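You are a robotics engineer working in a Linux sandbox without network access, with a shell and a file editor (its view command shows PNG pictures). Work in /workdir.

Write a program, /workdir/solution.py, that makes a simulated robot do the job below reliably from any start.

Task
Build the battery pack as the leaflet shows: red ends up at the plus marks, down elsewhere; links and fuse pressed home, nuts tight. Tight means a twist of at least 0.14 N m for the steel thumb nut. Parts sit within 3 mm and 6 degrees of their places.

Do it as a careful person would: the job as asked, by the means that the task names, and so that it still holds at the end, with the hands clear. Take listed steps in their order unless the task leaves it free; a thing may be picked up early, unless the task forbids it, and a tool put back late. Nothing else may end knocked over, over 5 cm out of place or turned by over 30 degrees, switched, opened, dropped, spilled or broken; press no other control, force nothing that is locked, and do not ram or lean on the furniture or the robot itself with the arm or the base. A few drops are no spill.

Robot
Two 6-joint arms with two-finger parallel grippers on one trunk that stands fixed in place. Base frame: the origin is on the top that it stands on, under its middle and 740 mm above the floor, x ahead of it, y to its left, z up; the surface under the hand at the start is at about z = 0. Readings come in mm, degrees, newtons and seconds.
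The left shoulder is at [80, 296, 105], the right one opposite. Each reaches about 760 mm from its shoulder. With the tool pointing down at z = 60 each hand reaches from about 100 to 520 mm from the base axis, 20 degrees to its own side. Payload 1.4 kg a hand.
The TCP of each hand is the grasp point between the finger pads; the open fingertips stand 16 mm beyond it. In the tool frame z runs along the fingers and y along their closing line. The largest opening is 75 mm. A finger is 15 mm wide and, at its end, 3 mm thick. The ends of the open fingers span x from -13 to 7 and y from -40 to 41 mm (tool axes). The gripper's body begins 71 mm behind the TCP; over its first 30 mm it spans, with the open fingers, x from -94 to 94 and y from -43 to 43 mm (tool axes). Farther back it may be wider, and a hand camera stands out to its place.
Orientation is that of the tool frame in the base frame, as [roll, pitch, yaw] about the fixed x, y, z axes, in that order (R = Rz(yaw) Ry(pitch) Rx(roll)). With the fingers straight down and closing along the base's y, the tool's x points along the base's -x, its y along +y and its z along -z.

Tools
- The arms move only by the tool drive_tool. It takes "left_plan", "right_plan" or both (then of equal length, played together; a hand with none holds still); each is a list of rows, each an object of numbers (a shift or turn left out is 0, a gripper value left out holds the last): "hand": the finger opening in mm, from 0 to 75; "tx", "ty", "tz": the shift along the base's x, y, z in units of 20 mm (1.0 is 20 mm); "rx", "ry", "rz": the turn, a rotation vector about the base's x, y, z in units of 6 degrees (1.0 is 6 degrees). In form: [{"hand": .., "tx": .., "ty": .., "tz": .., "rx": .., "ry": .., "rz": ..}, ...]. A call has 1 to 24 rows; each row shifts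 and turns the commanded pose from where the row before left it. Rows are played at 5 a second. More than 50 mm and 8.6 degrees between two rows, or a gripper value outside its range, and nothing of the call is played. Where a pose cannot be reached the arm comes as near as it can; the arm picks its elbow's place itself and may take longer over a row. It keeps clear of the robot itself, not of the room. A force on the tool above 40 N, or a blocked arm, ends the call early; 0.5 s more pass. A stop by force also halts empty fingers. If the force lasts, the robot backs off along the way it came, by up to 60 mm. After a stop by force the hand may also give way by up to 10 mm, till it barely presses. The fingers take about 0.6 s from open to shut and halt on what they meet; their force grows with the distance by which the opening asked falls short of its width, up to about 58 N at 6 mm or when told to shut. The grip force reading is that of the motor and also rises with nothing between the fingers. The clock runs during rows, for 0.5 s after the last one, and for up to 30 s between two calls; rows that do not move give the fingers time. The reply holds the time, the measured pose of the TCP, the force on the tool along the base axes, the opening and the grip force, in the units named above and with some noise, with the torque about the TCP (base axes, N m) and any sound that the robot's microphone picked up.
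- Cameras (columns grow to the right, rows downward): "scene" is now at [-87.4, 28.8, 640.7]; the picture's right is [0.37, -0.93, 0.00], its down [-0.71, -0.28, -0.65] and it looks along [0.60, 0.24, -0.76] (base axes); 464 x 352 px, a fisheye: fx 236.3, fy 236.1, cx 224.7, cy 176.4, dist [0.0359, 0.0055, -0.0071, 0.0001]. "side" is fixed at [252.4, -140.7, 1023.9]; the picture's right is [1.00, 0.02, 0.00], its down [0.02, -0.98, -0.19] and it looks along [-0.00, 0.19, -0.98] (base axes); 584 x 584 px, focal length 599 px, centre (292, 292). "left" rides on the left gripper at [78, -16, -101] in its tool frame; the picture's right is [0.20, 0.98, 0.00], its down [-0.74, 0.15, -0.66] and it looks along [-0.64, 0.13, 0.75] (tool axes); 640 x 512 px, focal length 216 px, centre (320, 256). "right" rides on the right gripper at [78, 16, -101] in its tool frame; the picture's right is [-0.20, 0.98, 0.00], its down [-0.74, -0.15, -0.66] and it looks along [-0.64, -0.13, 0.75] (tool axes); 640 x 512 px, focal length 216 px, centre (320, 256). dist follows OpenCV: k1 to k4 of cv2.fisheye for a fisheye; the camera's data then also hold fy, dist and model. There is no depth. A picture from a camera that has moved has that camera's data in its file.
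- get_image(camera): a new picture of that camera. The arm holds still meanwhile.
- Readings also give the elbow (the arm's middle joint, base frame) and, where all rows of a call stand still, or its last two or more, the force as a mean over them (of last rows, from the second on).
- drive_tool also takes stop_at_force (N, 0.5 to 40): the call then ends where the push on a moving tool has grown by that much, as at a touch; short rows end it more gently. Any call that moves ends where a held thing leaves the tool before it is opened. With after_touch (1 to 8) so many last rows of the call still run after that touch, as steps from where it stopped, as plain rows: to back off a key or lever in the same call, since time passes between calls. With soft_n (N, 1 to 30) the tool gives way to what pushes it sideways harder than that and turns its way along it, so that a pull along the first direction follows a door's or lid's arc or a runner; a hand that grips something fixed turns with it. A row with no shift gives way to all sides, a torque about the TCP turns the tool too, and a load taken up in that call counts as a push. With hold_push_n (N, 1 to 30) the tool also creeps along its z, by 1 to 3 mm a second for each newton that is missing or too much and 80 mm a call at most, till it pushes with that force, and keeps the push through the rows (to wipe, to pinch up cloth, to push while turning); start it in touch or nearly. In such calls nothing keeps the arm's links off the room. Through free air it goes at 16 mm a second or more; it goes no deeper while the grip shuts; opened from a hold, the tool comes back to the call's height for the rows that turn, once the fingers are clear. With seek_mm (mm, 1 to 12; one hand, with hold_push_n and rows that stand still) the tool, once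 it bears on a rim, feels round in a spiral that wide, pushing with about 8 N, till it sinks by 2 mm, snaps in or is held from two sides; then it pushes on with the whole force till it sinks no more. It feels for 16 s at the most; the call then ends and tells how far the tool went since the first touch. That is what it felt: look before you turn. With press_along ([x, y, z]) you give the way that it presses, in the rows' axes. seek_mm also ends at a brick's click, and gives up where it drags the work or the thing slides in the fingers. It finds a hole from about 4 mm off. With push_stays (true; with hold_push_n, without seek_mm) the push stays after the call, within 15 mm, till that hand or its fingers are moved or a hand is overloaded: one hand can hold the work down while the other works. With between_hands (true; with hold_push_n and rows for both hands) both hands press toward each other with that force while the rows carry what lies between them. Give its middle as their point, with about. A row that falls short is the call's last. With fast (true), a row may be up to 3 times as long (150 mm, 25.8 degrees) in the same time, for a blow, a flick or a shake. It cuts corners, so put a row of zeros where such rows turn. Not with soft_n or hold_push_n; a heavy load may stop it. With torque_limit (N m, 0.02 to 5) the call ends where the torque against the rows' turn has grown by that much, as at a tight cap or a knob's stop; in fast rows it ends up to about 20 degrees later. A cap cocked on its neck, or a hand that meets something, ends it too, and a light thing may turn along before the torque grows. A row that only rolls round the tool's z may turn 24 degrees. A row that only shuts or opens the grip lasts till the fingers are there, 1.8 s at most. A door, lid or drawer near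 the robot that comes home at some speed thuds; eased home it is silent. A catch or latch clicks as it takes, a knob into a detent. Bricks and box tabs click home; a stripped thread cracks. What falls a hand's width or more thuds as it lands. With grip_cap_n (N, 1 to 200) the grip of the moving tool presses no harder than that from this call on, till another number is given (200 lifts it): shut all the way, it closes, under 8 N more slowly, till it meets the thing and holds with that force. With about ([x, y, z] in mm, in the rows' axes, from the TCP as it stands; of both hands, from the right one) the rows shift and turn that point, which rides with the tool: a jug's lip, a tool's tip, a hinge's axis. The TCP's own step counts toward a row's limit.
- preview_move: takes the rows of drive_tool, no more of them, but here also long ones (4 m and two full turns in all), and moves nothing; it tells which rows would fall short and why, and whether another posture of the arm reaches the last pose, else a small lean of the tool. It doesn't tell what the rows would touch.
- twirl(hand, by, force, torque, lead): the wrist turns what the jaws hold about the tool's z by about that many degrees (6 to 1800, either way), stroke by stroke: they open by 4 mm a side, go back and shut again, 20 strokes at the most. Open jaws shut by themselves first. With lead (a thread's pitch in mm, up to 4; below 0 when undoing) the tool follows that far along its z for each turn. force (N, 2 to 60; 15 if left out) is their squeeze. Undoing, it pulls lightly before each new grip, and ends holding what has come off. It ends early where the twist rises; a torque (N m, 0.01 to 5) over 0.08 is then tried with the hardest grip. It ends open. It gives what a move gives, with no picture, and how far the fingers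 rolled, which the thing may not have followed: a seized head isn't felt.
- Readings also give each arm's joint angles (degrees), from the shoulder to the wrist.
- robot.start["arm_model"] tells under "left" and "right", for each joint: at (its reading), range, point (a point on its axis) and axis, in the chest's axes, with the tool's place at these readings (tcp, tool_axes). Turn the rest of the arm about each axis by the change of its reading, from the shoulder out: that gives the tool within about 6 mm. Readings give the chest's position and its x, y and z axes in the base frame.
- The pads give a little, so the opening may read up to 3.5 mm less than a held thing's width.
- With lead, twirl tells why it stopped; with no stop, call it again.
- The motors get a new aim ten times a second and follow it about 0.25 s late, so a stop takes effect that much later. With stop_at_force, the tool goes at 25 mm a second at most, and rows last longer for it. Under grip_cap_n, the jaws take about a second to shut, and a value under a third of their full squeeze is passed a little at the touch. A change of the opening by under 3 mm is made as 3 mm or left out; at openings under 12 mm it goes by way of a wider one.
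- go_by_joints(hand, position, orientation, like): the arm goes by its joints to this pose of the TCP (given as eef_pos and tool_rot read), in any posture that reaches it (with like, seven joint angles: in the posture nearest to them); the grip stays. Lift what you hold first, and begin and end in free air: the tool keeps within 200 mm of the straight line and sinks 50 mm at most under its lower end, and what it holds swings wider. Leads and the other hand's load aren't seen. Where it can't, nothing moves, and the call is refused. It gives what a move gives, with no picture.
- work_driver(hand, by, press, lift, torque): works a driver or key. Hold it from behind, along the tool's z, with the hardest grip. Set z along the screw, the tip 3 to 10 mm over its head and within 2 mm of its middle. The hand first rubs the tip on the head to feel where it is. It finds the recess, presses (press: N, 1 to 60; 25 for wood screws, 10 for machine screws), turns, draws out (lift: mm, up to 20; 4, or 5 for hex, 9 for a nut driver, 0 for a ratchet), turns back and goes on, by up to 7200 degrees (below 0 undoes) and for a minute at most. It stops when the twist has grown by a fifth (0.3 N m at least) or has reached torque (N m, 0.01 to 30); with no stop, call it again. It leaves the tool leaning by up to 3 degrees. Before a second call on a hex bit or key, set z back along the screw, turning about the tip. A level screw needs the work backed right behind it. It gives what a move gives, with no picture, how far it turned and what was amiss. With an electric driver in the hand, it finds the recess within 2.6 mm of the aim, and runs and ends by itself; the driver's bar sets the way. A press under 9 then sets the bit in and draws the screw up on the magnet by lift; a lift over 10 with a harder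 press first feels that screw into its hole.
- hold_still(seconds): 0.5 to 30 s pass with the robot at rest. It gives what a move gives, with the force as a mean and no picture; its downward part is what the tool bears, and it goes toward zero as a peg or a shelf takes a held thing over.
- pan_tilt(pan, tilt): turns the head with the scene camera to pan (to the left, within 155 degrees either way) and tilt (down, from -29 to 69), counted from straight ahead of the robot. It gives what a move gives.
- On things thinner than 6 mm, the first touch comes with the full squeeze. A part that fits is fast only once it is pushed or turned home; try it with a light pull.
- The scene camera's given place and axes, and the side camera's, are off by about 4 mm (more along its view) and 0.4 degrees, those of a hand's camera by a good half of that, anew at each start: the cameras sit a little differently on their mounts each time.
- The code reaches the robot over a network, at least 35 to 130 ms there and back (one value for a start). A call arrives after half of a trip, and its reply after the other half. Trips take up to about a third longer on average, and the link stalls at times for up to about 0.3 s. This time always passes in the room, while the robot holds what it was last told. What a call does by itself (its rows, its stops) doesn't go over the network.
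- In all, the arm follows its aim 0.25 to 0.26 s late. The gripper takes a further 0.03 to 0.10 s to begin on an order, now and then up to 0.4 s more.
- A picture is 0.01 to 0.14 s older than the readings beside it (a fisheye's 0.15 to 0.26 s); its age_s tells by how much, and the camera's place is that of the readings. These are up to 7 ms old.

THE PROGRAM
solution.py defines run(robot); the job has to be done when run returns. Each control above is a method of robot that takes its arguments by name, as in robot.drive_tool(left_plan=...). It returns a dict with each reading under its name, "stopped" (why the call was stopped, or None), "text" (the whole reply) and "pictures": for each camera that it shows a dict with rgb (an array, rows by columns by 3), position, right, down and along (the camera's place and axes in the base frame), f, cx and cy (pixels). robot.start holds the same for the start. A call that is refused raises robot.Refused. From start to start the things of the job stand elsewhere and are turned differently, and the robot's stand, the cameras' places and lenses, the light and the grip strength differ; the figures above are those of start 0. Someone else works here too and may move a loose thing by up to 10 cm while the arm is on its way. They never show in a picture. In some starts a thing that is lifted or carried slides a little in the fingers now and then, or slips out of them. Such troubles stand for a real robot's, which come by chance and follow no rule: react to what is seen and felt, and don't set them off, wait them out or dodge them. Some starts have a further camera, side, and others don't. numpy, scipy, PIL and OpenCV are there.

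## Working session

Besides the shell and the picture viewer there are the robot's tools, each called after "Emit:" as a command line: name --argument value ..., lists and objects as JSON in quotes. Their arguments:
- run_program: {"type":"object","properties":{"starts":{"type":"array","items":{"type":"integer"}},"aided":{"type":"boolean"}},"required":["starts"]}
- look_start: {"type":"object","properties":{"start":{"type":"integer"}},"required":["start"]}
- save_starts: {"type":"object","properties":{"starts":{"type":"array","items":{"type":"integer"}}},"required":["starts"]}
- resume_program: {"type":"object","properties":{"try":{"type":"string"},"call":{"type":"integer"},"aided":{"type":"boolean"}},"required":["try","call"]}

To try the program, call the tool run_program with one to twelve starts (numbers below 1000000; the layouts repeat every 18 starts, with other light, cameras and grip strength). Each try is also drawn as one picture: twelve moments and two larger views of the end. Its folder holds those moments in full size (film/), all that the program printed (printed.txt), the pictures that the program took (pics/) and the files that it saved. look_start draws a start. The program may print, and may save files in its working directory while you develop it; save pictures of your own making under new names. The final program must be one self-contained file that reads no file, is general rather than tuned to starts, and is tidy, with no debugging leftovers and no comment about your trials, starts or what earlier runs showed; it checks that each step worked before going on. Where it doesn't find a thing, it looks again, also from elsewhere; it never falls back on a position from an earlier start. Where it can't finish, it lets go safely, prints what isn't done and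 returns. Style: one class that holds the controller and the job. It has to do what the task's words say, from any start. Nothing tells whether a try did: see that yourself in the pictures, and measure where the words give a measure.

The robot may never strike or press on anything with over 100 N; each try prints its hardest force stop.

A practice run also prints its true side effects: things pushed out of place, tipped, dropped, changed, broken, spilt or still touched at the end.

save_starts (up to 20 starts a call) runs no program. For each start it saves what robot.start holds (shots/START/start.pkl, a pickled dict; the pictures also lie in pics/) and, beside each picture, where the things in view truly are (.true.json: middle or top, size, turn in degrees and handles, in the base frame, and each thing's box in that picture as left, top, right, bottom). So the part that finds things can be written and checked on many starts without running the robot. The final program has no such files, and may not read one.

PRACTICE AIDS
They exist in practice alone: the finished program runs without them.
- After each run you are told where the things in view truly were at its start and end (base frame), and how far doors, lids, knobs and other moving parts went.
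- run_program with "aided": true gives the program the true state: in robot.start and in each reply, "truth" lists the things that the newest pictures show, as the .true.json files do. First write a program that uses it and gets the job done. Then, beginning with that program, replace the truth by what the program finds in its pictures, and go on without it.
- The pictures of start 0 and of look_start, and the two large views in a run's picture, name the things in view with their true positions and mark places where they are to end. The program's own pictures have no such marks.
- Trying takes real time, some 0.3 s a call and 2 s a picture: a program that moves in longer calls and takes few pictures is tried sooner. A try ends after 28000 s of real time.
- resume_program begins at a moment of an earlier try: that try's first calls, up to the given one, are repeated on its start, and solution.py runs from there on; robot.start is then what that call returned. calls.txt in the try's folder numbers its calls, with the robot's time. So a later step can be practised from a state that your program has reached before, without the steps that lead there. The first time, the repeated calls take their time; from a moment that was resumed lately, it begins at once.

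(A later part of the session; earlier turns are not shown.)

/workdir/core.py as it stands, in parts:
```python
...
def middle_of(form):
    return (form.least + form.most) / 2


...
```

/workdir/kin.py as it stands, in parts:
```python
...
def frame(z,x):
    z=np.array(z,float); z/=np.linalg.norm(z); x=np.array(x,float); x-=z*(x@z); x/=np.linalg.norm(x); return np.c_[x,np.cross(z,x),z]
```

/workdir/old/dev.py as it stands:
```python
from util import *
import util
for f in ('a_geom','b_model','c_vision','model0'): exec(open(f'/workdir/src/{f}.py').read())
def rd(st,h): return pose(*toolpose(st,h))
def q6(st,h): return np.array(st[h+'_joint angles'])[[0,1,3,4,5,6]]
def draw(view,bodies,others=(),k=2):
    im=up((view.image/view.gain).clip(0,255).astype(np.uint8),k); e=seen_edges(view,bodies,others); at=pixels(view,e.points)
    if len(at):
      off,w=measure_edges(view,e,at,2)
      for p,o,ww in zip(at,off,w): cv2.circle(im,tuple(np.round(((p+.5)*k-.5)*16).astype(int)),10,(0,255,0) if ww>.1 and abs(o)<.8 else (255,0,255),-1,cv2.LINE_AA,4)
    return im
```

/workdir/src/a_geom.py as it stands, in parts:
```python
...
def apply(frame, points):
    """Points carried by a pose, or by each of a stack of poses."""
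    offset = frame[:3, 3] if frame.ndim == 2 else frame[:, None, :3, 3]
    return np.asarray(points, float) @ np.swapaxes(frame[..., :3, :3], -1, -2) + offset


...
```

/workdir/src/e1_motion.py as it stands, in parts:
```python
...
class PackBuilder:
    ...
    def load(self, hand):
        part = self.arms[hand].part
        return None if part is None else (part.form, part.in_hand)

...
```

```bash
cd /workdir && cat src/c2_find.py
```

```text
# ---------------------------------------------------------------- finding parts

WORK_LOW, WORK_HIGH = np.array([-390.0, -560, 0]), np.array([300.0, 580, 125])
LEVELS = (0.0, PLATE_TOP, 18.0, 22.0)
SIDEWAYS, UPSIDE_DOWN, UPRIGHT = spin(x=90), spin(x=180), np.eye(4)
LEANING = [spin(x=52), spin(x=130), spin(y=28) @ SIDEWAYS, spin(y=-28) @ SIDEWAYS]


def looks(paint, anchor, size, rests, slack):
    """How a kind is searched for: the paint, place and size of a telling blob, and its ways to lie.

    A part that seems within slack degrees of lying flat is also tried flat.
    """
    return SimpleNamespace(paint=paint, anchor=np.array(anchor, float), size=size, rests=rests, slack=slack)


LOOKS = {"holder": looks("white", (0, 0, 6), (35, 150), [UPRIGHT], 8),
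         "board": looks("green", (0, 0, 2), (20, 120), [UPRIGHT, spin(y=25), spin(y=-25)], 8),
         "cell": looks("red", (0, 0, 60), (5, 26), [UPRIGHT, SIDEWAYS, UPSIDE_DOWN], 15),
         "link": looks("orange", (0, 0, 4), (9, 45), [SIDEWAYS, UPSIDE_DOWN, UPRIGHT] + LEANING, 15),
         "fuse": looks("fuse", (0, 0, 4), (6, 24), [SIDEWAYS, UPSIDE_DOWN] + LEANING, 20),
         "spacer": looks("black", (0, 0, 7), (7, 20), [UPRIGHT, SIDEWAYS], 25),
         "nut": looks("steel", (0, 0, 9), (7, 26), [UPRIGHT, SIDEWAYS, UPSIDE_DOWN], 20)}


def middle_of(form):
    return (form.least + form.most) / 2


def ways_to_lie(kind, step):
    upright_rod = [SHAPES[kind].round.all() and abs(rest[2, 2]) > 0.99 for rest in LOOKS[kind].rests]
    return np.array([spin(z=heading) @ rest for rest, any_heading in zip(LOOKS[kind].rests, upright_rod)
                     for heading in ([0] if any_heading else range(0, 360, step))])


def paint_map(view):
    """The paint of each pixel; the view also gets the slope of its brightness."""
    if not hasattr(view, "paints"):
        colours = view.image / view.gain.astype(np.float32)
        view.paints = classify(colours)
        level = cv2.GaussianBlur(np.log(colours[..., 0] + colours[..., 1] + 30), (0, 0), 0.9)
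        view.slope = np.dstack(np.gradient(level)[::-1])
    return view.paints


def corners(solid):
    if not solid.round:
        return np.array(list(itertools.product(*zip(solid.low, solid.high))))
    ring = np.exp(2j * np.pi * np.arange(10) / 10) * (solid.high[0] - solid.low[0]) / 1.92
    middle = (solid.low + solid.high) / 2
    return np.vstack([np.c_[middle[0] + ring.real, middle[1] + ring.imag, np.full(10, z)]
                      for z in (solid.low[2], solid.high[2])])


def known_map(view, bodies, paint):
    """Where the bodies cover the view: their range in each pixel, and the pixels that may have this paint."""
    reach, explained = np.full(view.image.shape[:2], 1e5, np.float32), np.zeros(view.image.shape[:2], np.uint8)
    kin = {"black": ("black", "pit", "shade", "hand", "fins", "white", "green"), "white": ("white", "paper"),
           "steel": tuple(PAINT), "red": ("red", "orange"), "orange": ("red", "orange")}.get(paint, (paint,))
    eye, drawn = view.frame[:3, 3], []
    for form, frame in bodies:
        for solid in form.solids:
            points = apply(frame, corners(solid))
            if ((points - eye) @ view.frame[:3, 2]).min() > 8:
                hull = cv2.convexHull(np.round(pixels(view, points)).astype(np.int32))
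                drawn.append((np.linalg.norm(points.mean(0) - eye), hull, solid.paint))
    for distance, hull, own in sorted(drawn, key=lambda entry: -entry[0]):
        cv2.fillConvexPoly(reach, hull, float(distance))
        if own in kin:
            cv2.fillConvexPoly(explained, hull, 1)
    return reach, cv2.dilate(explained, np.ones((5, 5) if paint == "steel" else (3, 3))) > 0


def steel_map(view):
    """Pixels that may show steel: grey ones on the mat and uneven ones on the smooth plate."""
    places = np.dstack(np.meshgrid(*map(np.arange, view.image.shape[1::-1])))
    plate, inner, outer = FIXTURE[0], True, False
    for height in (0, PLATE_TOP):
        off = (np.abs(on_level(view, places, height) - middle_of(plate)) - (plate.most - plate.least) / 2)[..., :2].max(2)
        inner, outer = (off < -3) & inner | (height == 0), (off < 2.5) | outer
    grey = np.isin(paint_map(view), [CODE["plate"], CODE["white"]])
    return grey & np.where(inner, np.linalg.norm(view.slope, axis=2) > 0.028, ~outer)


def evidence(view, bodies, paint):
    """The blobs of a paint that no known body explains, as a map and as a list of centres and sizes."""
    reach, explained = known_map(view, bodies + view.own, paint)
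    mask = ((steel_map(view) if paint == "steel" else paint_map(view) == CODE[paint]) & ~explained).astype(np.uint8)
    if paint in ("steel", "green", "white"):
        mask = cv2.morphologyEx(mask, cv2.MORPH_CLOSE, np.ones((7, 7)))
    outlines = [line for line in cv2.findContours(mask, cv2.RETR_EXTERNAL, cv2.CHAIN_APPROX_SIMPLE)[0]
                if cv2.contourArea(line) > 4]
    filled = cv2.drawContours(np.zeros_like(mask), outlines, -1, 1, cv2.FILLED)
    moments = [cv2.moments(line) for line in outlines]
    return SimpleNamespace(view=view, reach=reach, explained=explained, gaps={},
                           depth=cv2.distanceTransform(filled, cv2.DIST_L2, 3),
                           blobs=[(m["m10"] / m["m00"], m["m01"] / m["m00"], m["m00"] ** 0.5 + 1) for m in moments])


def lookup(proof, points):
    """Rows and columns of world points in a view, and whether the view should show them."""
    view = proof.view
    at = pixels(view, points)
    shown = in_picture(view, at, 1)
    column, row = np.moveaxis(np.where(shown[..., None], np.round(at), 0).astype(int), -1, 0)
    return row, column, shown & (proof.reach[row, column] > np.linalg.norm(points - view.frame[:3, 3], axis=-1) - 6)


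def seeds(kind, proofs, free):
    """Places, best first, at which the rays through a kind's blobs meet in several views."""
    top = 32 if kind == "nut" else WORK_HIGH[2]
    heights, lines, (least, most) = np.arange(2.0, top, 2), [], LOOKS[kind].size
    for proof in proofs:
        view = proof.view
        for x, y, size in proof.blobs:
            line = on_level(view, np.tile((x, y), (len(heights), 1)), heights)
            depth = (line - view.frame[:3, 3]) @ view.frame[:3, 2]
            fits = (size * depth > least * view.f) & (size * depth < 1.4 * most * view.f)
            fits &= ((line > WORK_LOW) & (line < WORK_HIGH)).all(1)
            if fits.any():
                lines.append(np.where(fits[:, None], line, 1e4))
    if not lines:
        return
    lines = np.array(lines)
    votes, hits, chances = np.zeros((3,) + lines.shape[:2])
    for proof in proofs:
        row, column, shown = lookup(proof, lines)
        depth = proof.depth[row, column]
        weight = shown * np.minimum(1, 250 / np.linalg.norm(lines - proof.view.frame[:3, 3], axis=2)) ** 3
        hits, chances = hits + shown * (depth > 0), chances + weight
        votes += weight * np.where(depth > 0, 1 + 0.08 * np.minimum(depth, 6), np.where(proof.explained[row, column], 0, -0.7))
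    votes = np.where((hits >= 2) & (lines[..., 0] < 5e3), votes / (chances + 1), -9)
    best, found = votes.argmax(1), []
    for k in np.argsort(-votes.max(1)):
        point = lines[k, best[k]]
        if votes[k, best[k]] > 0.15 and all(np.linalg.norm(point - other) > 0.45 * most for other in found) and free(point):
            found.append(point)
            yield point


@functools.lru_cache(maxsize=None)
def probes(kind):
    """Points just under the skin of a kind, for each paint by which it is known."""
    form, found = SHAPES[kind], {}
    inset = form.points - np.clip(form.points - ((form.low + form.high) / 2)[form.owner], -0.5, 0.5)
    for paint in {form.paint[0], *np.intersect1d(form.paint, VIVID)}:
        points = inset[(form.paint[form.owner] == paint) & form.bulky[form.owner]]
        found[paint] = points[np.random.default_rng(0).permutation(len(points))[:48 if paint == form.paint[0] else 12]]
    return found


def agreement(kind, proofs, frames, reach):
    """For each pose of a part, how near to its paints (within about reach mm) the views show it: 0 to 1.

    Of two poses that lie within the paint, the one that fills more of it counts for more.
    """
    merits, area = [], 0.0
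    for paint, points in probes(kind).items():
        points, main = apply(frames, points), paint == SHAPES[kind].paint[0]
        for proof in proofs:
            view = proof.view
            if paint not in proof.gaps:
                alike = np.isin(view.paints, list(probes(kind)) if main else paint)
                proof.gaps[paint] = cv2.distanceTransform((~alike).astype(np.uint8), cv2.DIST_L2, 3)
            row, column, shown = lookup(proof, points)
            way = frames[0, :3, 3] - view.frame[:3, 3]
            gap = proof.gaps[paint][row, column] * np.linalg.norm(way) / view.f
            merits.append(np.where(shown, 1 / (1 + gap / reach), 0.65))
            if main:
                across = (points - points.mean(1, keepdims=True)) @ axes(way, (1, 0.1, 0))[:, :2]
                area = area + np.sqrt(np.linalg.det(across.transpose(0, 2, 1) @ across))
    return np.hstack(merits).mean(1) * (area / area.max()) ** (0 if SHAPES[kind].round.all() else 0.25)


def set_down(form, frame, count=1):
    """The pose raised or lowered so that the part stands on the nearest levels of the workplace."""
    lowest = apply(frame, form.points)[:, 2].min() - 0.15
    return [moved(frame, (0, 0, level - lowest)) for level in sorted(LEVELS, key=lambda level: abs(level - lowest))[:count]]


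def poses_by_paint(kind, seed, proofs, flat, random):
    """Likely poses of a coloured part: its ways to lie at the seed are jostled, and the best live on."""
    form = SHAPES[kind]
    middle, size = pose(middle_of(form)), np.max(form.most - form.least)
    frames = pose(seed) @ ways_to_lie(kind, 15) @ pose(-LOOKS[kind].anchor)
    if flat:
        frames = np.array([low for frame in frames if np.abs(frame[2, :3]).max() > 0.99 for low in set_down(form, frame, 2)])
    frames = frames @ middle
    spread = np.array([2 + 0.15 * size, 2 + 0.15 * size, 0, 0, 0, 8] if flat else [2 + 0.1 * size] * 2 + [3, 8, 8, 8])
    for scale, survivors in zip(np.geomspace(1, 0.1, 9), (36, 24, 16, 12, 10, 8, 8, 6, 6)):
        count = 800 // len(frames) + 1
        moves = scale * spread * random.normal(size=(count, 6)) * (random.random((count, 6)) < 0.6)
        moves[0] = 0
        tries = np.repeat(frames[:, None], count, 1)
        tries[..., :3, :3] = Rotation.from_rotvec(moves[:, 3:], degrees=True).as_matrix() @ tries[..., :3, :3]
        tries[..., :3, 3] += moves[:, :3]
        merit = agreement(kind, proofs, tries.reshape(-1, 4, 4) @ inverse(middle), 0.5 + 0.05 * scale * size)
        merit, kept = merit.reshape(len(frames), -1), []
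        for k in np.argsort(-merit.max(1)):
            frame = tries[k, merit[k].argmax()]
            alike = [abs(frame[2, 3] - other[2, 3]) < 3.5 and apart(frame, other)[1] < 22 for other in kept]
            if len(kept) < survivors and not any(alike) and merit[k].max() > merit.max() - 0.3 * scale - 0.08:
                kept.append(frame)
        frames = np.array(kept)
    return list(frames @ inverse(middle)) if merit.max() > 0.45 else []


def poses_by_edges(kind, seed, views, others):
    """Likely poses of a steel part: where, lying flat near the seed, its edges meet most contrast."""
    form, steps, found = SHAPES[kind], grid((7.5, 11), (7.5, 11), 0), []
    level = PLATE_TOP if distance_to(FIXTURE[0], np.array([[seed[0], seed[1], 8.0]]))[0] < 0 else 0.0
    for way in ways_to_lie(kind, 24):
        frame = set_down(form, pose((seed[0], seed[1], level + 8)) @ way @ pose(-LOOKS[kind].anchor))[0]
        contrast = []
        for view in views:
            edges = seen_edges(view, [(form, frame)], others)
            if len(edges.points):
                slope = sample(view.slope, pixels(view, edges.points + steps[:, None]))
                contrast.append(np.minimum(np.abs((slope * edges.normal).sum(2)), 0.07))
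        if contrast:
            merit = np.hstack(contrast).mean(1)
            found.append((merit.max(), moved(frame, steps[merit.argmax()])))
    return [frame for merit, frame in sorted(found, key=lambda entry: -entry[0])[:3] if merit > 0.02]


def overlap(kind, frame, views, others):
    """How well the part's paints and those in the views cover each other: 0 to 1."""
    form = SHAPES[kind]
    counts = {paint: np.zeros(2) for paint in probes(kind)}
    for view in views:
        at = pixels(view, apply(frame, form.points))
        margin = 0.12 * np.ptp(at, axis=0).max() + 1
        low, high = np.maximum(at.min(0) - margin, 0), np.minimum(at.max(0) + margin, np.array(view.image.shape[1::-1]) - 1)
        if (high - low).min() < 3:
            continue
        step = int(np.sqrt(np.prod(high - low) / 1500)) + 1
        places = np.dstack(np.meshgrid(*[np.arange(int(a), int(b), step) for a, b in zip(low, high)])).reshape(-1, 2)
        _, due, which = trace([(form, frame)] + others + view.own, view.frame[:3, 3], rays_of(view, places))
        seen, weight = paint_map(view)[places[:, 1], places[:, 0]], min(1, 500 / len(places))
        for paint in counts:
            steel = paint == CODE["steel"]
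            own, shown = (which == 0) & (due == paint), np.isin(seen, [CODE["plate"], CODE["white"]] if steel else paint)
            stray = shown & (due != paint) & (due == CODE["mat"] if steel else PALETTE[due].sum(1) > 200)
            counts[paint] += weight * np.array([(own & shown).sum(), own.sum() + 0.5 * stray.sum()])
    return np.mean([hit / (total + 3) for hit, total in counts.values()])


def views_of(point, radius, views, bodies, count):
    """The views that best show a ball about a point: near, whole, unhidden and from different sides."""
    ranked, ball = [], point + radius * np.vstack([np.zeros(3), np.eye(3)[:2], -np.eye(3)[:2]])
    for view in views:
        ways = ball - view.frame[:3, 3]
        ranges, inside = np.linalg.norm(ways, axis=1), in_picture(view, pixels(view, ball), 5)
        if inside[0]:
            shown = inside & (trace(bodies + view.own, view.frame[:3, 3], unit(ways))[0] > ranges - 12 - radius / 2)
            cost = (ways[0] @ view.frame[:3, 2] + 2 * ranges[0]) * (3 - 2 * shown.mean() + 0.3 * (not view.sure))
            ranked += [[cost, unit(ways[0]), view]] * bool(shown.any())
    chosen = []
    while ranked and len(chosen) < count:
        _, way, view = ranked.pop(int(np.argmin([entry[0] for entry in ranked])))
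        chosen.append(view)
        for entry in ranked:
            entry[0] *= 1 + 0.6 * np.exp(-np.sum((entry[1] - way) ** 2) / 0.3 ** 2)
    return chosen


def level_doubt(frame, across, height, tilt, heading):
    """Covariance, in a body's own axes, of doubts that are given in the world's."""
    return carry_cover(doubt(across, across, height, tilt, tilt, heading), pose(rotation=frame[:3, :3]))


def laid_flat(kind, frame):
    """The pose made level, if the part is near to resting on a level surface; else None."""
    form = SHAPES[kind]
    for rest in LOOKS[kind].rests:
        up = rest[2, :3] * (np.sign(rest[2, :3] @ frame[2, :3]) if abs(rest[2, 2]) < 0.01 or kind == "spacer" else 1)
        if form.round.all() and abs(rest[2, 2]) < 0.01:
            up = unit(frame[2, :3] * (1, 1, 0))
        if np.abs(rest[2, :3]).max() > 0.99 and up @ frame[2, :3] > np.cos(np.radians(LOOKS[kind].slack)):
            middle, lean = apply(frame, middle_of(form)), np.cross(frame[:3, :3] @ up, UP)
            level = pose(middle, turn(unit(lean) * np.degrees(np.arcsin(np.linalg.norm(lean))))) @ pose(-middle) @ frame
            flat = set_down(form, level)[0]
            return flat if apart(flat, level)[0] < 5 else None
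    return None


def fit_resting(kind, frame, views, others, spans, flat):
    """Fits a part that lies about to the views: flat on a level, or else in any pose."""
    form = SHAPES[kind]
    cover = level_doubt(frame, 4, 0.15, 0.15, 8) if flat else doubt(4, 8)
    found = align(views, [(form, frame)], others, frame, cover, spans)
    found.flat, found.overlap = flat, overlap(kind, found.frame, views, others)
    found.merit = (found.score + found.overlap) / 2 + 0.03 * flat
    return found


def best_fit(kind, frames, views, others, spans, allowed):
    """The best of the fits from these poses, each also tried flat; None if there is none."""
    form, fits = SHAPES[kind], []
    for frame in frames:
        fits.append(fit_resting(kind, frame, views, others, spans, False))
        flat = laid_flat(kind, frame if np.abs(frame[2, :3]).max() > 0.9999 else fits[-1].frame)
        if flat is not None:
            fits.append(fit_resting(kind, flat, views, others, spans[1:], True))
    fits = [fit for fit in fits if fit.count > 25 and fit.overlap > 0.33 and allowed(apply(fit.frame, middle_of(form)))
            and -2.5 < clearance(apply(fit.frame, form.points)[None], np.zeros(len(form.points)), others)[0] < 9]
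    return max(fits, key=lambda fit: fit.merit, default=None)


def search(kind, views, bodies, others, free, wanted, random):
    """Up to so many parts of a kind, beside the known bodies, that the views show."""
    proofs, form, found = [evidence(view, bodies, LOOKS[kind].paint) for view in views], SHAPES[kind], []

    def vacant(point):
        return free(point) and all(distance_to(form, apply(inverse(fit.frame), [point]))[0] > 3 for fit in found)

    for seed in itertools.islice(seeds(kind, proofs, vacant), wanted + 10):
        known = others + [(form, fit.frame) for fit in found]
        best = views_of(seed, min(35, np.max(form.most - form.least) / 2), views, known, 4)
        if len(best) < 2:
            continue
        near, fit = [proof for proof in proofs if id(proof.view) in map(id, best)], None
        if kind == "nut":
            fit = best_fit(kind, poses_by_edges(kind, seed, best[:3], known), best, known, (3, 2, 2), vacant)
        for flat in (True, False):
            if kind != "nut" and (fit is None or fit.merit < 0.85):
                frames = poses_by_paint(kind, seed, near, flat, random)
                frames = sorted(frames, key=lambda frame: -overlap(kind, frame, best[:3], known))[:2]
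                frames += [frame @ spin(z=180) for frame in frames[:1] if kind == "board"]
                other = best_fit(kind, frames, best, known, (5, 4, 3, 2, 2), vacant)
                fit = other if fit is None or other is not None and other.merit > fit.merit else fit
        DEBUG(kind, seed, fit)
        if fit is not None and fit.merit > {"nut": 0.66, "spacer": 0.55}.get(kind, 0.45):
            found.append(fit)
        if sum(fit.merit > 0.7 for fit in found) >= wanted:
            break
    return sorted(found, key=lambda fit: -fit.merit)[:wanted]


def DEBUG(*a):
    pass


def leaflet_in(views):
    """The pose of the leaflet's stand, from the line where its paper meets the mat; None if unseen."""
    x, y = np.meshgrid(np.arange(136.0, 216, 2), np.arange(-300.0, 301, 10))
    points, paper = np.stack([x, y, 0 * x], -1), np.zeros(x.shape)
    for view in views:
        at = pixels(view, points)
        shown = in_picture(view, at)
        seen = paint_map(view)[tuple(np.where(shown[..., None], np.round(at), 0).astype(int)[..., ::-1].transpose(2, 0, 1))]
        paper += shown * (np.isin(seen, [CODE["white"], CODE["plate"]]) * 1.0 - (seen == CODE["mat"]))
    paper = np.clip(paper, -2, 2)
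    tries = [(foot, slope, middle) for foot in range(142, 205, 2) for slope in np.linspace(-0.12, 0.12, 17)
             for middle in range(-80, 81, 10)]
    merit = [(paper * (np.abs(y - middle) < 210) * (x > foot - slope * (y - middle))).sum() for foot, slope, middle in tries]
    foot, slope, middle = tries[int(np.argmax(merit))]
    return shift(foot - 1, middle) @ spin(z=np.degrees(slope)) @ spin(y=14) if max(merit) > 300 else None
```

```bash
cd /workdir && cat build.py devlog.py dev.py util.py t17.py t18.py tails/*.py both.sh t9.py; ls runs
```

```text
import glob,sys
core=''.join(open(f).read() for f in sorted(glob.glob('/workdir/src/[a-z]*_*.py'),key=lambda f:(f.split('/')[-1][0],f.split('/')[-1][1]!='_',f)))
open('/workdir/core.py','w').write(core)
if len(sys.argv)>1: open('/workdir/solution.py','w').write(core+(open(f'/workdir/tails/{sys.argv[1]}.py').read() if sys.argv[1]!='final' else ''))
import pickle,time,sys,os,contextlib,traceback
import numpy as np
class Tap:
    """wraps robot: counts calls, logs replies"""
    def __init__(s,robot): s._r=robot; s.start=robot.start; s.Refused=robot.Refused; s.n=0; s.t=0; s.npic=0; s.real=0
    def __getattr__(s,name):
        f=getattr(s._r,name)
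        def call(**k):
            t=time.time(); r=f(**k); s.n+=1; s.real+=time.time()-t; s.t=r.get('time',s.t); s.npic+=name=='get_image'; s.last=r
            if r.get('stopped'): print('   [stop]',name,r['stopped'])
            return r
        return call
def pack(v):
    import copy
    v=copy.copy(v); v.image=v.image.astype(np.uint8); return v
def logged(fn):
    def run(robot):
        with open('out.txt','w',buffering=1) as f, contextlib.redirect_stdout(f):
            np.set_printoptions(suppress=True,precision=2,linewidth=200); tap=Tap(robot)
            try: fn(tap)
            except Exception: traceback.print_exc(file=f); print('CRASH',traceback.format_exc()[-300:],file=sys.__stdout__)
        print('calls',tap.n,'pics',tap.npic,'sim %.0f cpu %.0f wait %.0f'%(tap.t,time.process_time(),tap.real))
    return run
from util import *
from core import *
import time
np.set_printoptions(suppress=True,precision=1,linewidth=200)
class Fake:
    def __init__(s,n): s.start=load(n)
def builder(n):
    b=PackBuilder(Fake(n)); b.world=shift(*origin(n)); return b
def survey(n):
    d=pickle.load(open(sorted(glob.glob(f'/workdir/runs/*_start{n}/survey.pkl'))[-1],'rb'))
    for v in d['views']+d['fingers']: v.image=v.image.astype(np.float32)
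    return d
def show(v,g=.7): return (255*(v.image/v.gain/255).clip(0,1)**g).astype(np.uint8)
def patchview(v,c,size,k,up_=UP):
    c=np.array(c,float); z=unit(c-v.frame[:3,3]); y=-unit(up_-z*(up_@z)); x=np.cross(y,z); s=np.arange(-size,size,1/k)
    Gd=c+s[None,:,None]*x+s[:,None,None]*y; return (255*(sample(v.image,pixels(v,Gd))/v.gain/255).clip(0,1)**.75).astype(np.uint8)
def over(v,bodies,c,size=30,k=5,others=()):
    c=np.array(c,float); im=patchview(v,c,size,k); z=unit(c-v.frame[:3,3]); y=-unit(UP-z*z[2]); x=np.cross(y,z)
    if not bodies: return im
    e=seen_edges(v,bodies,others); eye=v.frame[:3,3]; d=e.points-eye; p=eye+d*(((c-eye)@z)/(d@z))[:,None]-c
    for a,b in zip(p@x,p@y): cv2.circle(im,(int((a+size)*k),int((b+size)*k)),1,(0,255,0),-1)
    return im
def nearest(views,c,n=3):
    c=np.array(c,float); out=[]
    for v in views:
        d=c-v.frame[:3,3]
        if in_picture(v,pixels(v,c),20) and trace(v.own,v.frame[:3,3],unit(d)[None])[2][0]<0: out.append((d@v.frame[:3,2],len(out),v))
    return [v for *_,v in sorted(out)[:n]]
SURVEYED=[0,1,2,3,4,5,6,7,8,14,17]
def marks(v,bodies,c,size=30,k=5,others=(),span=2):
    c=np.array(c,float); im=patchview(v,c,size,k); z=unit(c-v.frame[:3,3]); y=-unit(UP-z*z[2]); x=np.cross(y,z)
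    if not bodies: return im
    e=seen_edges(v,bodies,others)
    if not len(e.points): return im
    off,w=measure_edges(v,e,pixels(v,e.points),span); good=np.clip(4*w,0,1)*np.exp(-.5*(off/.8)**2)
    eye=v.frame[:3,3]; d=e.points-eye; p=eye+d*(((c-eye)@z)/(d@z))[:,None]-c
    for a,b,g,w_,cl in zip(p@x,p@y,good,w,e.clean): cv2.circle(im,(int((a+size)*k),int((b+size)*k)),2 if cl else 1,(0,255,0) if g>.6 else (255,255,0) if w_>.15 else (255,0,255),-1)
    return im
def loaded(n):
    d=survey(n); b=builder(n); b.world=d['world']
    for h in HANDS:
        for k in ('flaws','flaw_cover','sightings','given_mount','mount'): setattr(b.arms[h],k,getattr(d['arms'][h],k))
    b.surveyed=True; b.views=d['views']; b.fingers=d['fingers']
    for v in b.views: v.gain=steady_gain(v.gain,d['arms'][v.hand].gains)
    return b
import numpy as np, cv2, pickle, json, glob, os
from PIL import Image
def load(n): return pickle.load(open(f'/workdir/shots/{n}/start.pkl','rb'))
def truth(n):
    out={}
    for f in glob.glob(f'/workdir/shots/{n}/pics/*.true.json'):
        for t in json.load(open(f))['things']:
            out[(t['name'],tuple(t['centre']))]=t
    return list(out.values())
def save(name,rgb): Image.fromarray(np.ascontiguousarray(rgb).astype(np.uint8)).save('/workdir/v/'+name+'.png')
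def up(rgb,k): return cv2.resize(rgb,None,fx=k,fy=k,interpolation=cv2.INTER_CUBIC)
def mosaic(ims,cols):
    h=max(i.shape[0] for i in ims); w=max(i.shape[1] for i in ims)
    rows=(len(ims)+cols-1)//cols
    M=np.zeros((rows*h,cols*w,3),np.uint8)
    for k,i in enumerate(ims):
        if i.ndim==2: i=np.dstack([i]*3)
        M[k//cols*h:k//cols*h+i.shape[0],k%cols*w:k%cols*w+i.shape[1]]=i
    return M
def ray(p,uv):
    u,v=uv; x=(u-p['cx'])/p['f']; y=(v-p['cy'])/p.get('fy',p['f'])
    if p.get('model')=='fisheye':
        td=np.hypot(x,y); t=td; k=p['dist']
        for _ in range(10): t=td/(1+k[0]*t**2+k[1]*t**4+k[2]*t**6+k[3]*t**8)
        s=np.tan(t)/td; x*=s; y*=s
    d=np.array(p['right'])*x+np.array(p['down'])*y+np.array(p['along']); return np.array(p['position']),d/np.linalg.norm(d)
def tri(*obs):
    A=np.zeros((3,3)); b=np.zeros(3)
    for p,uv in obs:
        o,d=ray(p,uv); M=np.eye(3)-np.outer(d,d); A+=M; b+=M@o
    return np.linalg.solve(A,b)
def onz(p,uv,z):
    o,d=ray(p,uv); return o+d*(z-o[2])/d[2]
def pics(run):
    d=glob.glob(f'/workdir/runs/{run}*')[0]
    return [l for l in pickle.load(open(d+'/log.pkl','rb')) if l[0]=='pic']
def rgb(l): return l[2]['pictures'][l[1]]['rgb']
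def project(p,X):
    X=np.asarray(X,float)-p['position']; x=X@p['right']; y=X@p['down']; z=X@p['along']
    if p.get('model')=='fisheye':
        r=np.hypot(x,y); t=np.arctan2(r,z); k=p['dist']; s=t*(1+k[0]*t**2+k[1]*t**4+k[2]*t**6+k[3]*t**8)/np.maximum(r,1e-9)
    else: s=1/np.maximum(z,1e-3)
    return np.stack([p['cx']+p['f']*x*s,p['cy']+p.get('fy',p['f'])*y*s],-1)
def origin(n):
    t=[t for t in truth(n) if 'holder' in t['name']][0]['centre']; return np.array([t[0]+92,t[1],0.])
def top(p,O,z,xr,yr,k,grid=20):
    xs=np.arange(xr[1],xr[0],-1/k); ys=np.arange(yr[1],yr[0],-1/k)
    G=np.stack(np.broadcast_arrays(xs[:,None],ys[None,:],z),-1)+O
    uv=project(p,G).astype(np.float32)-0.5
    im=cv2.remap(p['rgb'],uv[...,0],uv[...,1],cv2.INTER_CUBIC)
    return ticks(im,xr,yr,k,grid) if grid else im
def ticks(im,xr,yr,k,grid):
    im=np.ascontiguousarray(im).astype(np.uint8)
    for x in range(-600,600,grid):
        for y in range(-600,600,grid): cv2.circle(im,(int((yr[1]-y)*k),int((xr[1]-x)*k)),1,(0,255,255),-1)
        cv2.putText(im,str(x),(0,int((xr[1]-x)*k)+4),0,.4,(255,255,0),1); cv2.putText(im,str(x),(int((yr[1]-x)*k)-10,10),0,.4,(255,255,0),1)
    return im
from scipy.spatial.transform import Rotation as Rot
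def toolpose(st,h): return np.array(st[h+'_eef_pos']),Rot.from_euler('xyz',st[h+'_tool_rot'],degrees=True).as_matrix()
def plane(p,O,U,V,ur,vr,k,grid=10,gamma=.6):
    us=np.arange(ur[0],ur[1],1/k); vs=np.arange(vr[0],vr[1],1/k)
    G=O+us[None,:,None]*U+vs[:,None,None]*V
    uv=project(p,G).astype(np.float32)-0.5
    im=cv2.remap(p['rgb'],uv[...,0],uv[...,1],cv2.INTER_CUBIC); im=(255*(im/255.)**gamma).astype(np.uint8)
    for x in range(-600,600,grid):
        for y in range(-600,600,grid): cv2.circle(im,(int((x-ur[0])*k),int((y-vr[0])*k)),1,(0,255,255),-1)
        if x%(2*grid)==0: cv2.putText(im,str(x),(0,int((x-vr[0])*k)+4),0,.4,(255,0,0),1); cv2.putText(im,str(x),(int((x-ur[0])*k)-10,10),0,.4,(255,0,0),1)
    return im
from dev import *
import sys
def goals_for():
    G=lambda f: SimpleNamespace(frame=f)
    return [('cell',[G(shift(x,y,SEAT_FLOOR)) for (x,y),p in zip(SEATS,PLUS_LAYOUT) if p]),('cell',[G(shift(x,y,SEAT_FLOOR+65)@UPSIDE_DOWN) for (x,y),p in zip(SEATS,PLUS_LAYOUT) if not p]),
     ('holder',[G(shift(z=73))]),('link',[G(shift(0,y,81)) for y in ROWS]),('spacer',[G(shift(0,y,81)) for y in STUDS]),('board',[G(shift(z=95))]),('nut',[G(shift(0,y,96.6)) for y in STUDS]),('fuse',[G(shift(0,FUSE_Y,104.6)@spin(z=90))])]
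tilt=lambda T: int(round(np.degrees(np.arccos(np.clip(-T[2,2],-1,1)))*np.sign(-T[2,0]+1e-3)))
for n in [int(a) for a in sys.argv[1:]]:
    b=loaded(n); b.parts,b.leaflet=pickle.load(open(f'v/parts{n}.pkl','rb')); s=str(n); t=time.time(); tmax=0
    for kind,goals in goals_for():
        s+=' |'+kind[:2]
        while goals:
            loose=[p for p in b.parts if p.kind==kind and p.place is None]; s+=' '
            for k in range(4):
                t1=time.time(); m=b.plan(loose,goals); tmax=max(tmax,time.time()-t1)
                if m is None: s+='NONE'; p=loose[0]; g=goals[0]; break
                p=m.part; p.hand=m.hand; p.grip=m.grip; p.in_hand=inverse(m.grip.tool); m2=b.plan([p],goals); p.hand=None
                if m2 is None: s+='NONE2'; g=goals[0]; break
                s+='%s%d>%d'%(m.hand[0].upper(),tilt(m.tool),tilt(m2.tool)); p.frame=m2.tool@p.in_hand; g=m2.goal; loose=[p]
                if g: break
            g=g or goals[0]; p.frame=g.frame; p.place=g; goals.remove(g) if 0 else goals.pop([id(x) for x in goals].index(id(g)))
    print(s,'%.0fs max %.1f'%(time.time()-t,tmax))
from dev import *
tilt=lambda T: np.round(np.degrees(np.arccos(np.clip(-T[...,2,2],-1,1)))*np.sign(-T[...,2,0]+1e-3)).astype(int)
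b=loaded(1); b.parts,b.leaflet=pickle.load(open('v/parts1.pkl','rb'))
for kind,rest,goal in (('cell',SIDEWAYS,shift(18,42,81)@UPSIDE_DOWN),('link',SIDEWAYS,shift(0,14,81)),('link',UPSIDE_DOWN,None),('fuse',SIDEWAYS,None),('nut',SIDEWAYS,None),('nut',UPRIGHT,None)):
    ways=grips(kind); f=set_down(SHAPES[kind],shift(-170,0,0)@rest@pose(-middle_of(SHAPES[kind])))[0]; f=moved(f,(0,0,-apply(f,SHAPES[kind].points)[:,2].min()))
    ok={}
    for k,w in enumerate(ways):
        for S in symmetries(kind):
            T=f@S@w.tool
            if abs(T[2,1])<.02 and T[2,2]<-.4:
                c,r=gripper_balls('left',round(w.width+9)); g=clearance(apply(T,c)[None],r+3*(r>12),[(TABLE,np.eye(4))])[0]
                if g>.3: ok.setdefault((tuple(w.middle),round(w.width)),set()).add(int(tilt(T)))
    print(kind,{k[1]:(min(v),max(v)) for k,v in ok.items()},len(ok))
p=[p for p in b.parts if p.kind=='cell'][0]; ways=grips('cell')
for x,y in ((18,42),(-18,14)):
    e=b.open_stances(p,(shift(x,y,81)@UPSIDE_DOWN)[None],ways,RELEASE_GAP,72); ok=np.isfinite(e.cost)
    print(len(ok),ok.sum(),sorted(set(zip(e.hand[ok].tolist(),tilt(e.tool[ok]).tolist()))))
import cProfile,pstats
cProfile.run("b.plan([p for p in b.parts if p.kind=='link'],[SimpleNamespace(frame=shift(0,y,81)) for y in ROWS])",'/tmp/prof'); pstats.Stats('/tmp/prof').sort_stats('cumtime').print_stats(9)

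import sys; sys.path.insert(0,'/workdir')
from devlog import *
@logged
def run(robot):
    b=PackBuilder(robot); b.find_fixture(); h='left'; a=b.arms[h]
    path=[*b.steps(h,a.q,PARKED,30)]
    rows=b.rows_through(h,path,45)
    for r in rows[:4]:
        for k in range(2):
            b.drive(h,[{k:v/2 for k,v in r.items()}]); print(a.q,b.reply['left_ft_force'],b.reply['left_torque'],b.reply['time'])
    b.park(h)
    v=b.look_at(h,(0,0,30),200); v=b.look_at(h,(0,150,30),200); print(a.flaws)

import sys; sys.path.insert(0,'/workdir')
from devlog import *
_reg=register
def register(view,tool,*a):
    t=time.process_time(); f=_reg(view,tool,*a); print('reg',f.sure,'%.2f %d'%(f.score,f.count),twist(inverse(tool)@f.frame),'%.2fs'%(time.process_time()-t)); return f
@logged
def run(robot):
    b=PackBuilder(robot); b.find_fixture(); print(twist(b.world))
    views=b.survey(20)
    for h in HANDS: b.calibrate(h,views); print(twist(inverse(b.arms[h].given_mount)@b.arms[h].mount),b.arms[h].flaws)
    pickle.dump(dict(views=[pack(v) for v in views],fingers=[],arms=b.arms,world=b.world),open('survey.pkl','wb'))
#!/bin/bash
export OMP_NUM_THREADS=1 OPENBLAS_NUM_THREADS=1
cd /workdir; python build.py; (python $1 0 1 2 3 4 5 > /tmp/a.txt 2>&1 &  python $1 6 7 8 14 17 > /tmp/b.txt 2>&1; wait); cat /tmp/a.txt /tmp/b.txt
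from dev import *
import sys,core
def dbg(kind,seed,fit):
    if kind in os.environ.get('K','').split(','): print('  ',kind,seed.round(),None if fit is None else '%s e%.2f o%.2f n%d tilt%d'%(fit.frame[:3,3].round(),fit.score,fit.overlap,fit.count,np.degrees(np.arccos(np.clip(fit.frame[2,2],-1,1)))))
core.DEBUG=dbg
if __name__=='__main__':
  for n in [int(a) for a in sys.argv[1:]] or SURVEYED:
    b=loaded(n); t=time.time(); L=leaflet_in(b.views); b.leaflet=L if L is not None else b.leaflet; t1=time.time()
    b.detect(b.views); O=origin(n); out={}
    for p in b.parts:
        c=apply(p.frame,(p.form.least+p.form.most)/2); T=[np.linalg.norm(np.array(x['centre'])-O-c) for x in truth(n) if x['name'].endswith(p.kind)]
        tilt=np.degrees(np.arccos(np.clip(p.frame[2,2],-1,1)))
        out.setdefault(p.kind,[]).append(('' if T and min(T)<1.2 else '%.1f'%min(T) if T and min(T)<4 else '(%d,%d,%d)'%tuple(c))+'/%d'%(100*p.score)+('' if p.flat and tilt<1 else '%s%d'%('f' if p.flat else 't',round(tilt))))
    print(n,'%.0fs'%(time.time()-t1),' | '.join(k[:2]+('!!' if len(out.get(k,[]))<NEEDED[k] else '')+' '+' '.join(out.get(k,[])) for k in NEEDED))
    pickle.dump((b.parts,b.leaflet),open(f'/workdir/v/parts{n}.pkl','wb'))
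002_start1
003_start11
005_start11
005_start29
005_start5
006_start5
007_start2
007_start3
008_start2
009_start0
009_start1
009_start10
009_start13
009_start14
009_start16
009_start3
009_start4
009_start5
009_start6
009_start7
009_start8
010_start0
010_start1
010_start12
010_start14
010_start17
010_start2
010_start3
010_start4
010_start5
010_start6
010_start7
010_start8
011_start12
```

View /workdir/start0/pics/000_side.png

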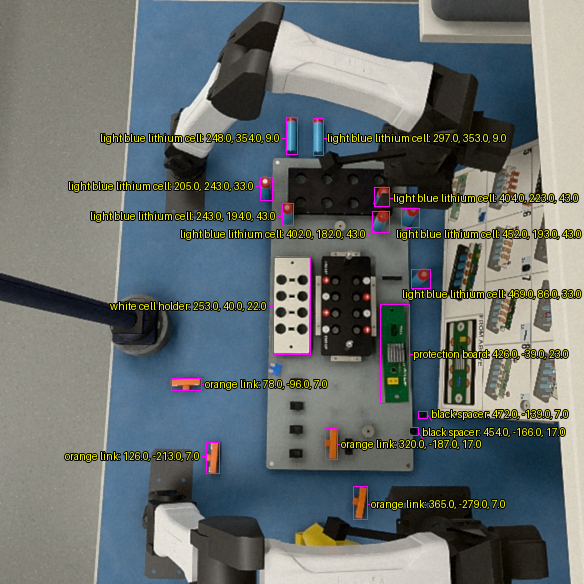

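```bash
cd /workdir && cat > t19.py <<'E'
from dev import *
for n in [0,1,2,3,4,5,6,7,8,14,17]:
    parts,L=pickle.load(open(f'v/parts{n}.pkl','rb'))
    s=''
    for p in parts:
        if p.kind=='holder': continue
        c=apply(p.frame,middle_of(p.form)); tilt=np.degrees(np.arccos(np.clip(p.frame[2,2],-1,1)))
        s+=' %s(%d,%d,%d)%d'%(p.kind[:2],*c,round(tilt))
    print(n,s)
E
python build.py; python t19.py
```

```text
0  bo(81,-79,23)4 ce(59,183,42)0 ce(107,153,42)0 ce(123,46,32)0 ce(-101,153,42)0 ce(-97,314,9)90 ce(57,142,42)0 ce(-48,312,9)90 ce(-139,202,32)0 li(-25,-226,16)90 li(19,-318,6)90 li(-219,-252,6)90 li(-266,-135,7)91 fu(-118,-107,12)90 sp(126,-179,7)0 sp(108,-205,17)0 nu(-10,139,17)0 nu(35,-207,17)0
1  bo(80,0,24)0 ce(12,226,42)0 ce(87,141,42)0 ce(-60,153,42)0 ce(68,104,42)0 ce(120,235,32)0 ce(126,121,32)0 ce(-50,286,32)0 ce(-21,136,42)0 li(-140,-137,13)80 li(42,-290,11)89 li(-19,-313,6)90 li(-150,-247,12)92 fu(-63,-180,12)90 sp(68,-174,17)0 sp(31,-199,17)0 nu(-17,-228,17)0 nu(106,-192,17)0
2  bo(74,0,25)3 ce(26,132,42)0 ce(-126,228,42)0 ce(92,210,42)0 ce(132,161,32)0 ce(-137,276,32)0 ce(-120,142,42)0 ce(28,289,32)0 ce(135,198,32)0 li(-55,-128,16)90 li(-229,-103,6)90 li(38,-323,6)90 li(-143,-305,6)90 fu(-19,-280,7)78 sp(137,41,7)0 sp(70,109,17)0 nu(37,-200,17)0 nu(121,-143,9)90
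3  bo(116,42,16)31 ce(-33,183,42)0 ce(12,226,42)0 ce(98,161,42)0 ce(-120,167,42)0 ce(-122,250,42)0 ce(-12,114,42)0 ce(-103,132,42)0 ce(21,119,42)0 li(-58,-139,16)90 li(-7,-280,6)90 li(-126,-374,4)89 li(-196,-174,6)90 fu(-123,-169,12)90 sp(41,-213,16)4 sp(122,-134,7)0 nu(58,-168,17)0 nu(126,-186,7)0
4  bo(80,0,24)0 ce(103,-113,42)0 ce(81,132,42)0 ce(12,264,42)0 ce(132,133,32)0 ce(123,186,32)0 ce(-117,238,42)0 ce(-169,196,9)90 ce(-144,307,9)90 li(-145,-259,12)84 li(-150,-176,12)89 li(-27,-195,16)90 li(-2,-292,8)180 fu(-23,-327,2)90 sp(108,-217,16)6 sp(130,44,7)0 nu(69,-211,17)0 nu(122,-174,9)90
5  bo(80,0,24)0 ce(133,201,32)0 ce(121,121,32)0 ce(64,113,42)0 ce(78,286,32)0 ce(-143,199,32)0 ce(-110,151,42)0 ce(-11,111,42)0 ce(-57,112,42)0 li(-110,-163,16)90 li(56,-341,6)90 li(-226,-176,6)90 li(-49,-289,8)180 fu(-214,-101,2)90 sp(84,-128,17)0 sp(84,-210,17)0 nu(120,-132,7)0 nu(133,74,7)0
6  bo(120,-77,14)19 ce(12,227,42)0 ce(109,218,42)0 ce(100,163,42)0 ce(-112,243,42)0 ce(-83,113,42)0 ce(148,113,9)90 ce(0,311,9)90 ce(-171,174,9)90 li(-62,-122,16)90 li(9,-262,16)90 li(-120,-136,16)90 li(-176,-271,6)90 fu(-189,-112,2)92 sp(32,-203,17)0 sp(0,-197,17)0 nu(38,-123,17)0 nu(127,64,7)0
7  bo(80,0,24)0 ce(12,226,42)0 ce(105,229,42)0 ce(101,145,42)0 ce(-123,137,42)0 ce(15,149,42)0 ce(-29,120,42)0 ce(-9,289,32)0 ce(-72,125,42)0 li(-116,-289,6)92 li(-57,-192,16)90 li(38,-242,16)90 li(-24,-319,6)90 fu(-136,-154,8)84 sp(130,-14,7)0 sp(121,-199,7)0 nu(-11,-111,17)0 nu(66,-175,17)0
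8  bo(80,0,24)0 ce(131,90,32)0 ce(102,167,42)0 ce(-3,135,42)0 ce(62,150,42)0 ce(-90,256,42)0 ce(27,262,42)0 ce(-46,314,9)90 ce(-132,281,32)0 li(-50,-185,16)90 li(-209,-203,6)90 li(-168,-287,6)90 li(-31,-283,6)90 fu(58,-233,12)90 sp(41,-209,17)0 sp(119,-225,5)90 nu(79,105,17)0 nu(127,-36,7)0
14  bo(80,0,24)0 ce(98,243,42)0 ce(132,-45,32)0 ce(125,90,32)0 ce(24,126,42)0 ce(142,137,14)81 ce(-124,180,42)0 ce(4,315,9)90 ce(-126,314,9)90 li(48,-255,16)90 li(-187,-99,6)90 li(-139,-201,13)83 li(-253,-235,6)90 fu(-113,-164,12)90 sp(-5,-163,17)0 sp(-12,144,17)0 nu(57,-195,17)0 nu(75,-137,17)0
17  bo(91,-113,21)3 ce(59,226,42)0 ce(-111,244,42)0 ce(131,27,32)0 ce(9,142,42)0 ce(49,125,42)0 ce(-105,151,42)0 ce(39,288,32)0 ce(111,283,32)0 li(-203,-100,6)90 li(-143,-199,6)90 li(-209,-244,6)90 li(54,-284,9)180 fu(-50,-175,12)90 sp(65,74,17)0 sp(98,63,17)0 nu(25,-134,17)0 nu(12,-175,17)0
```

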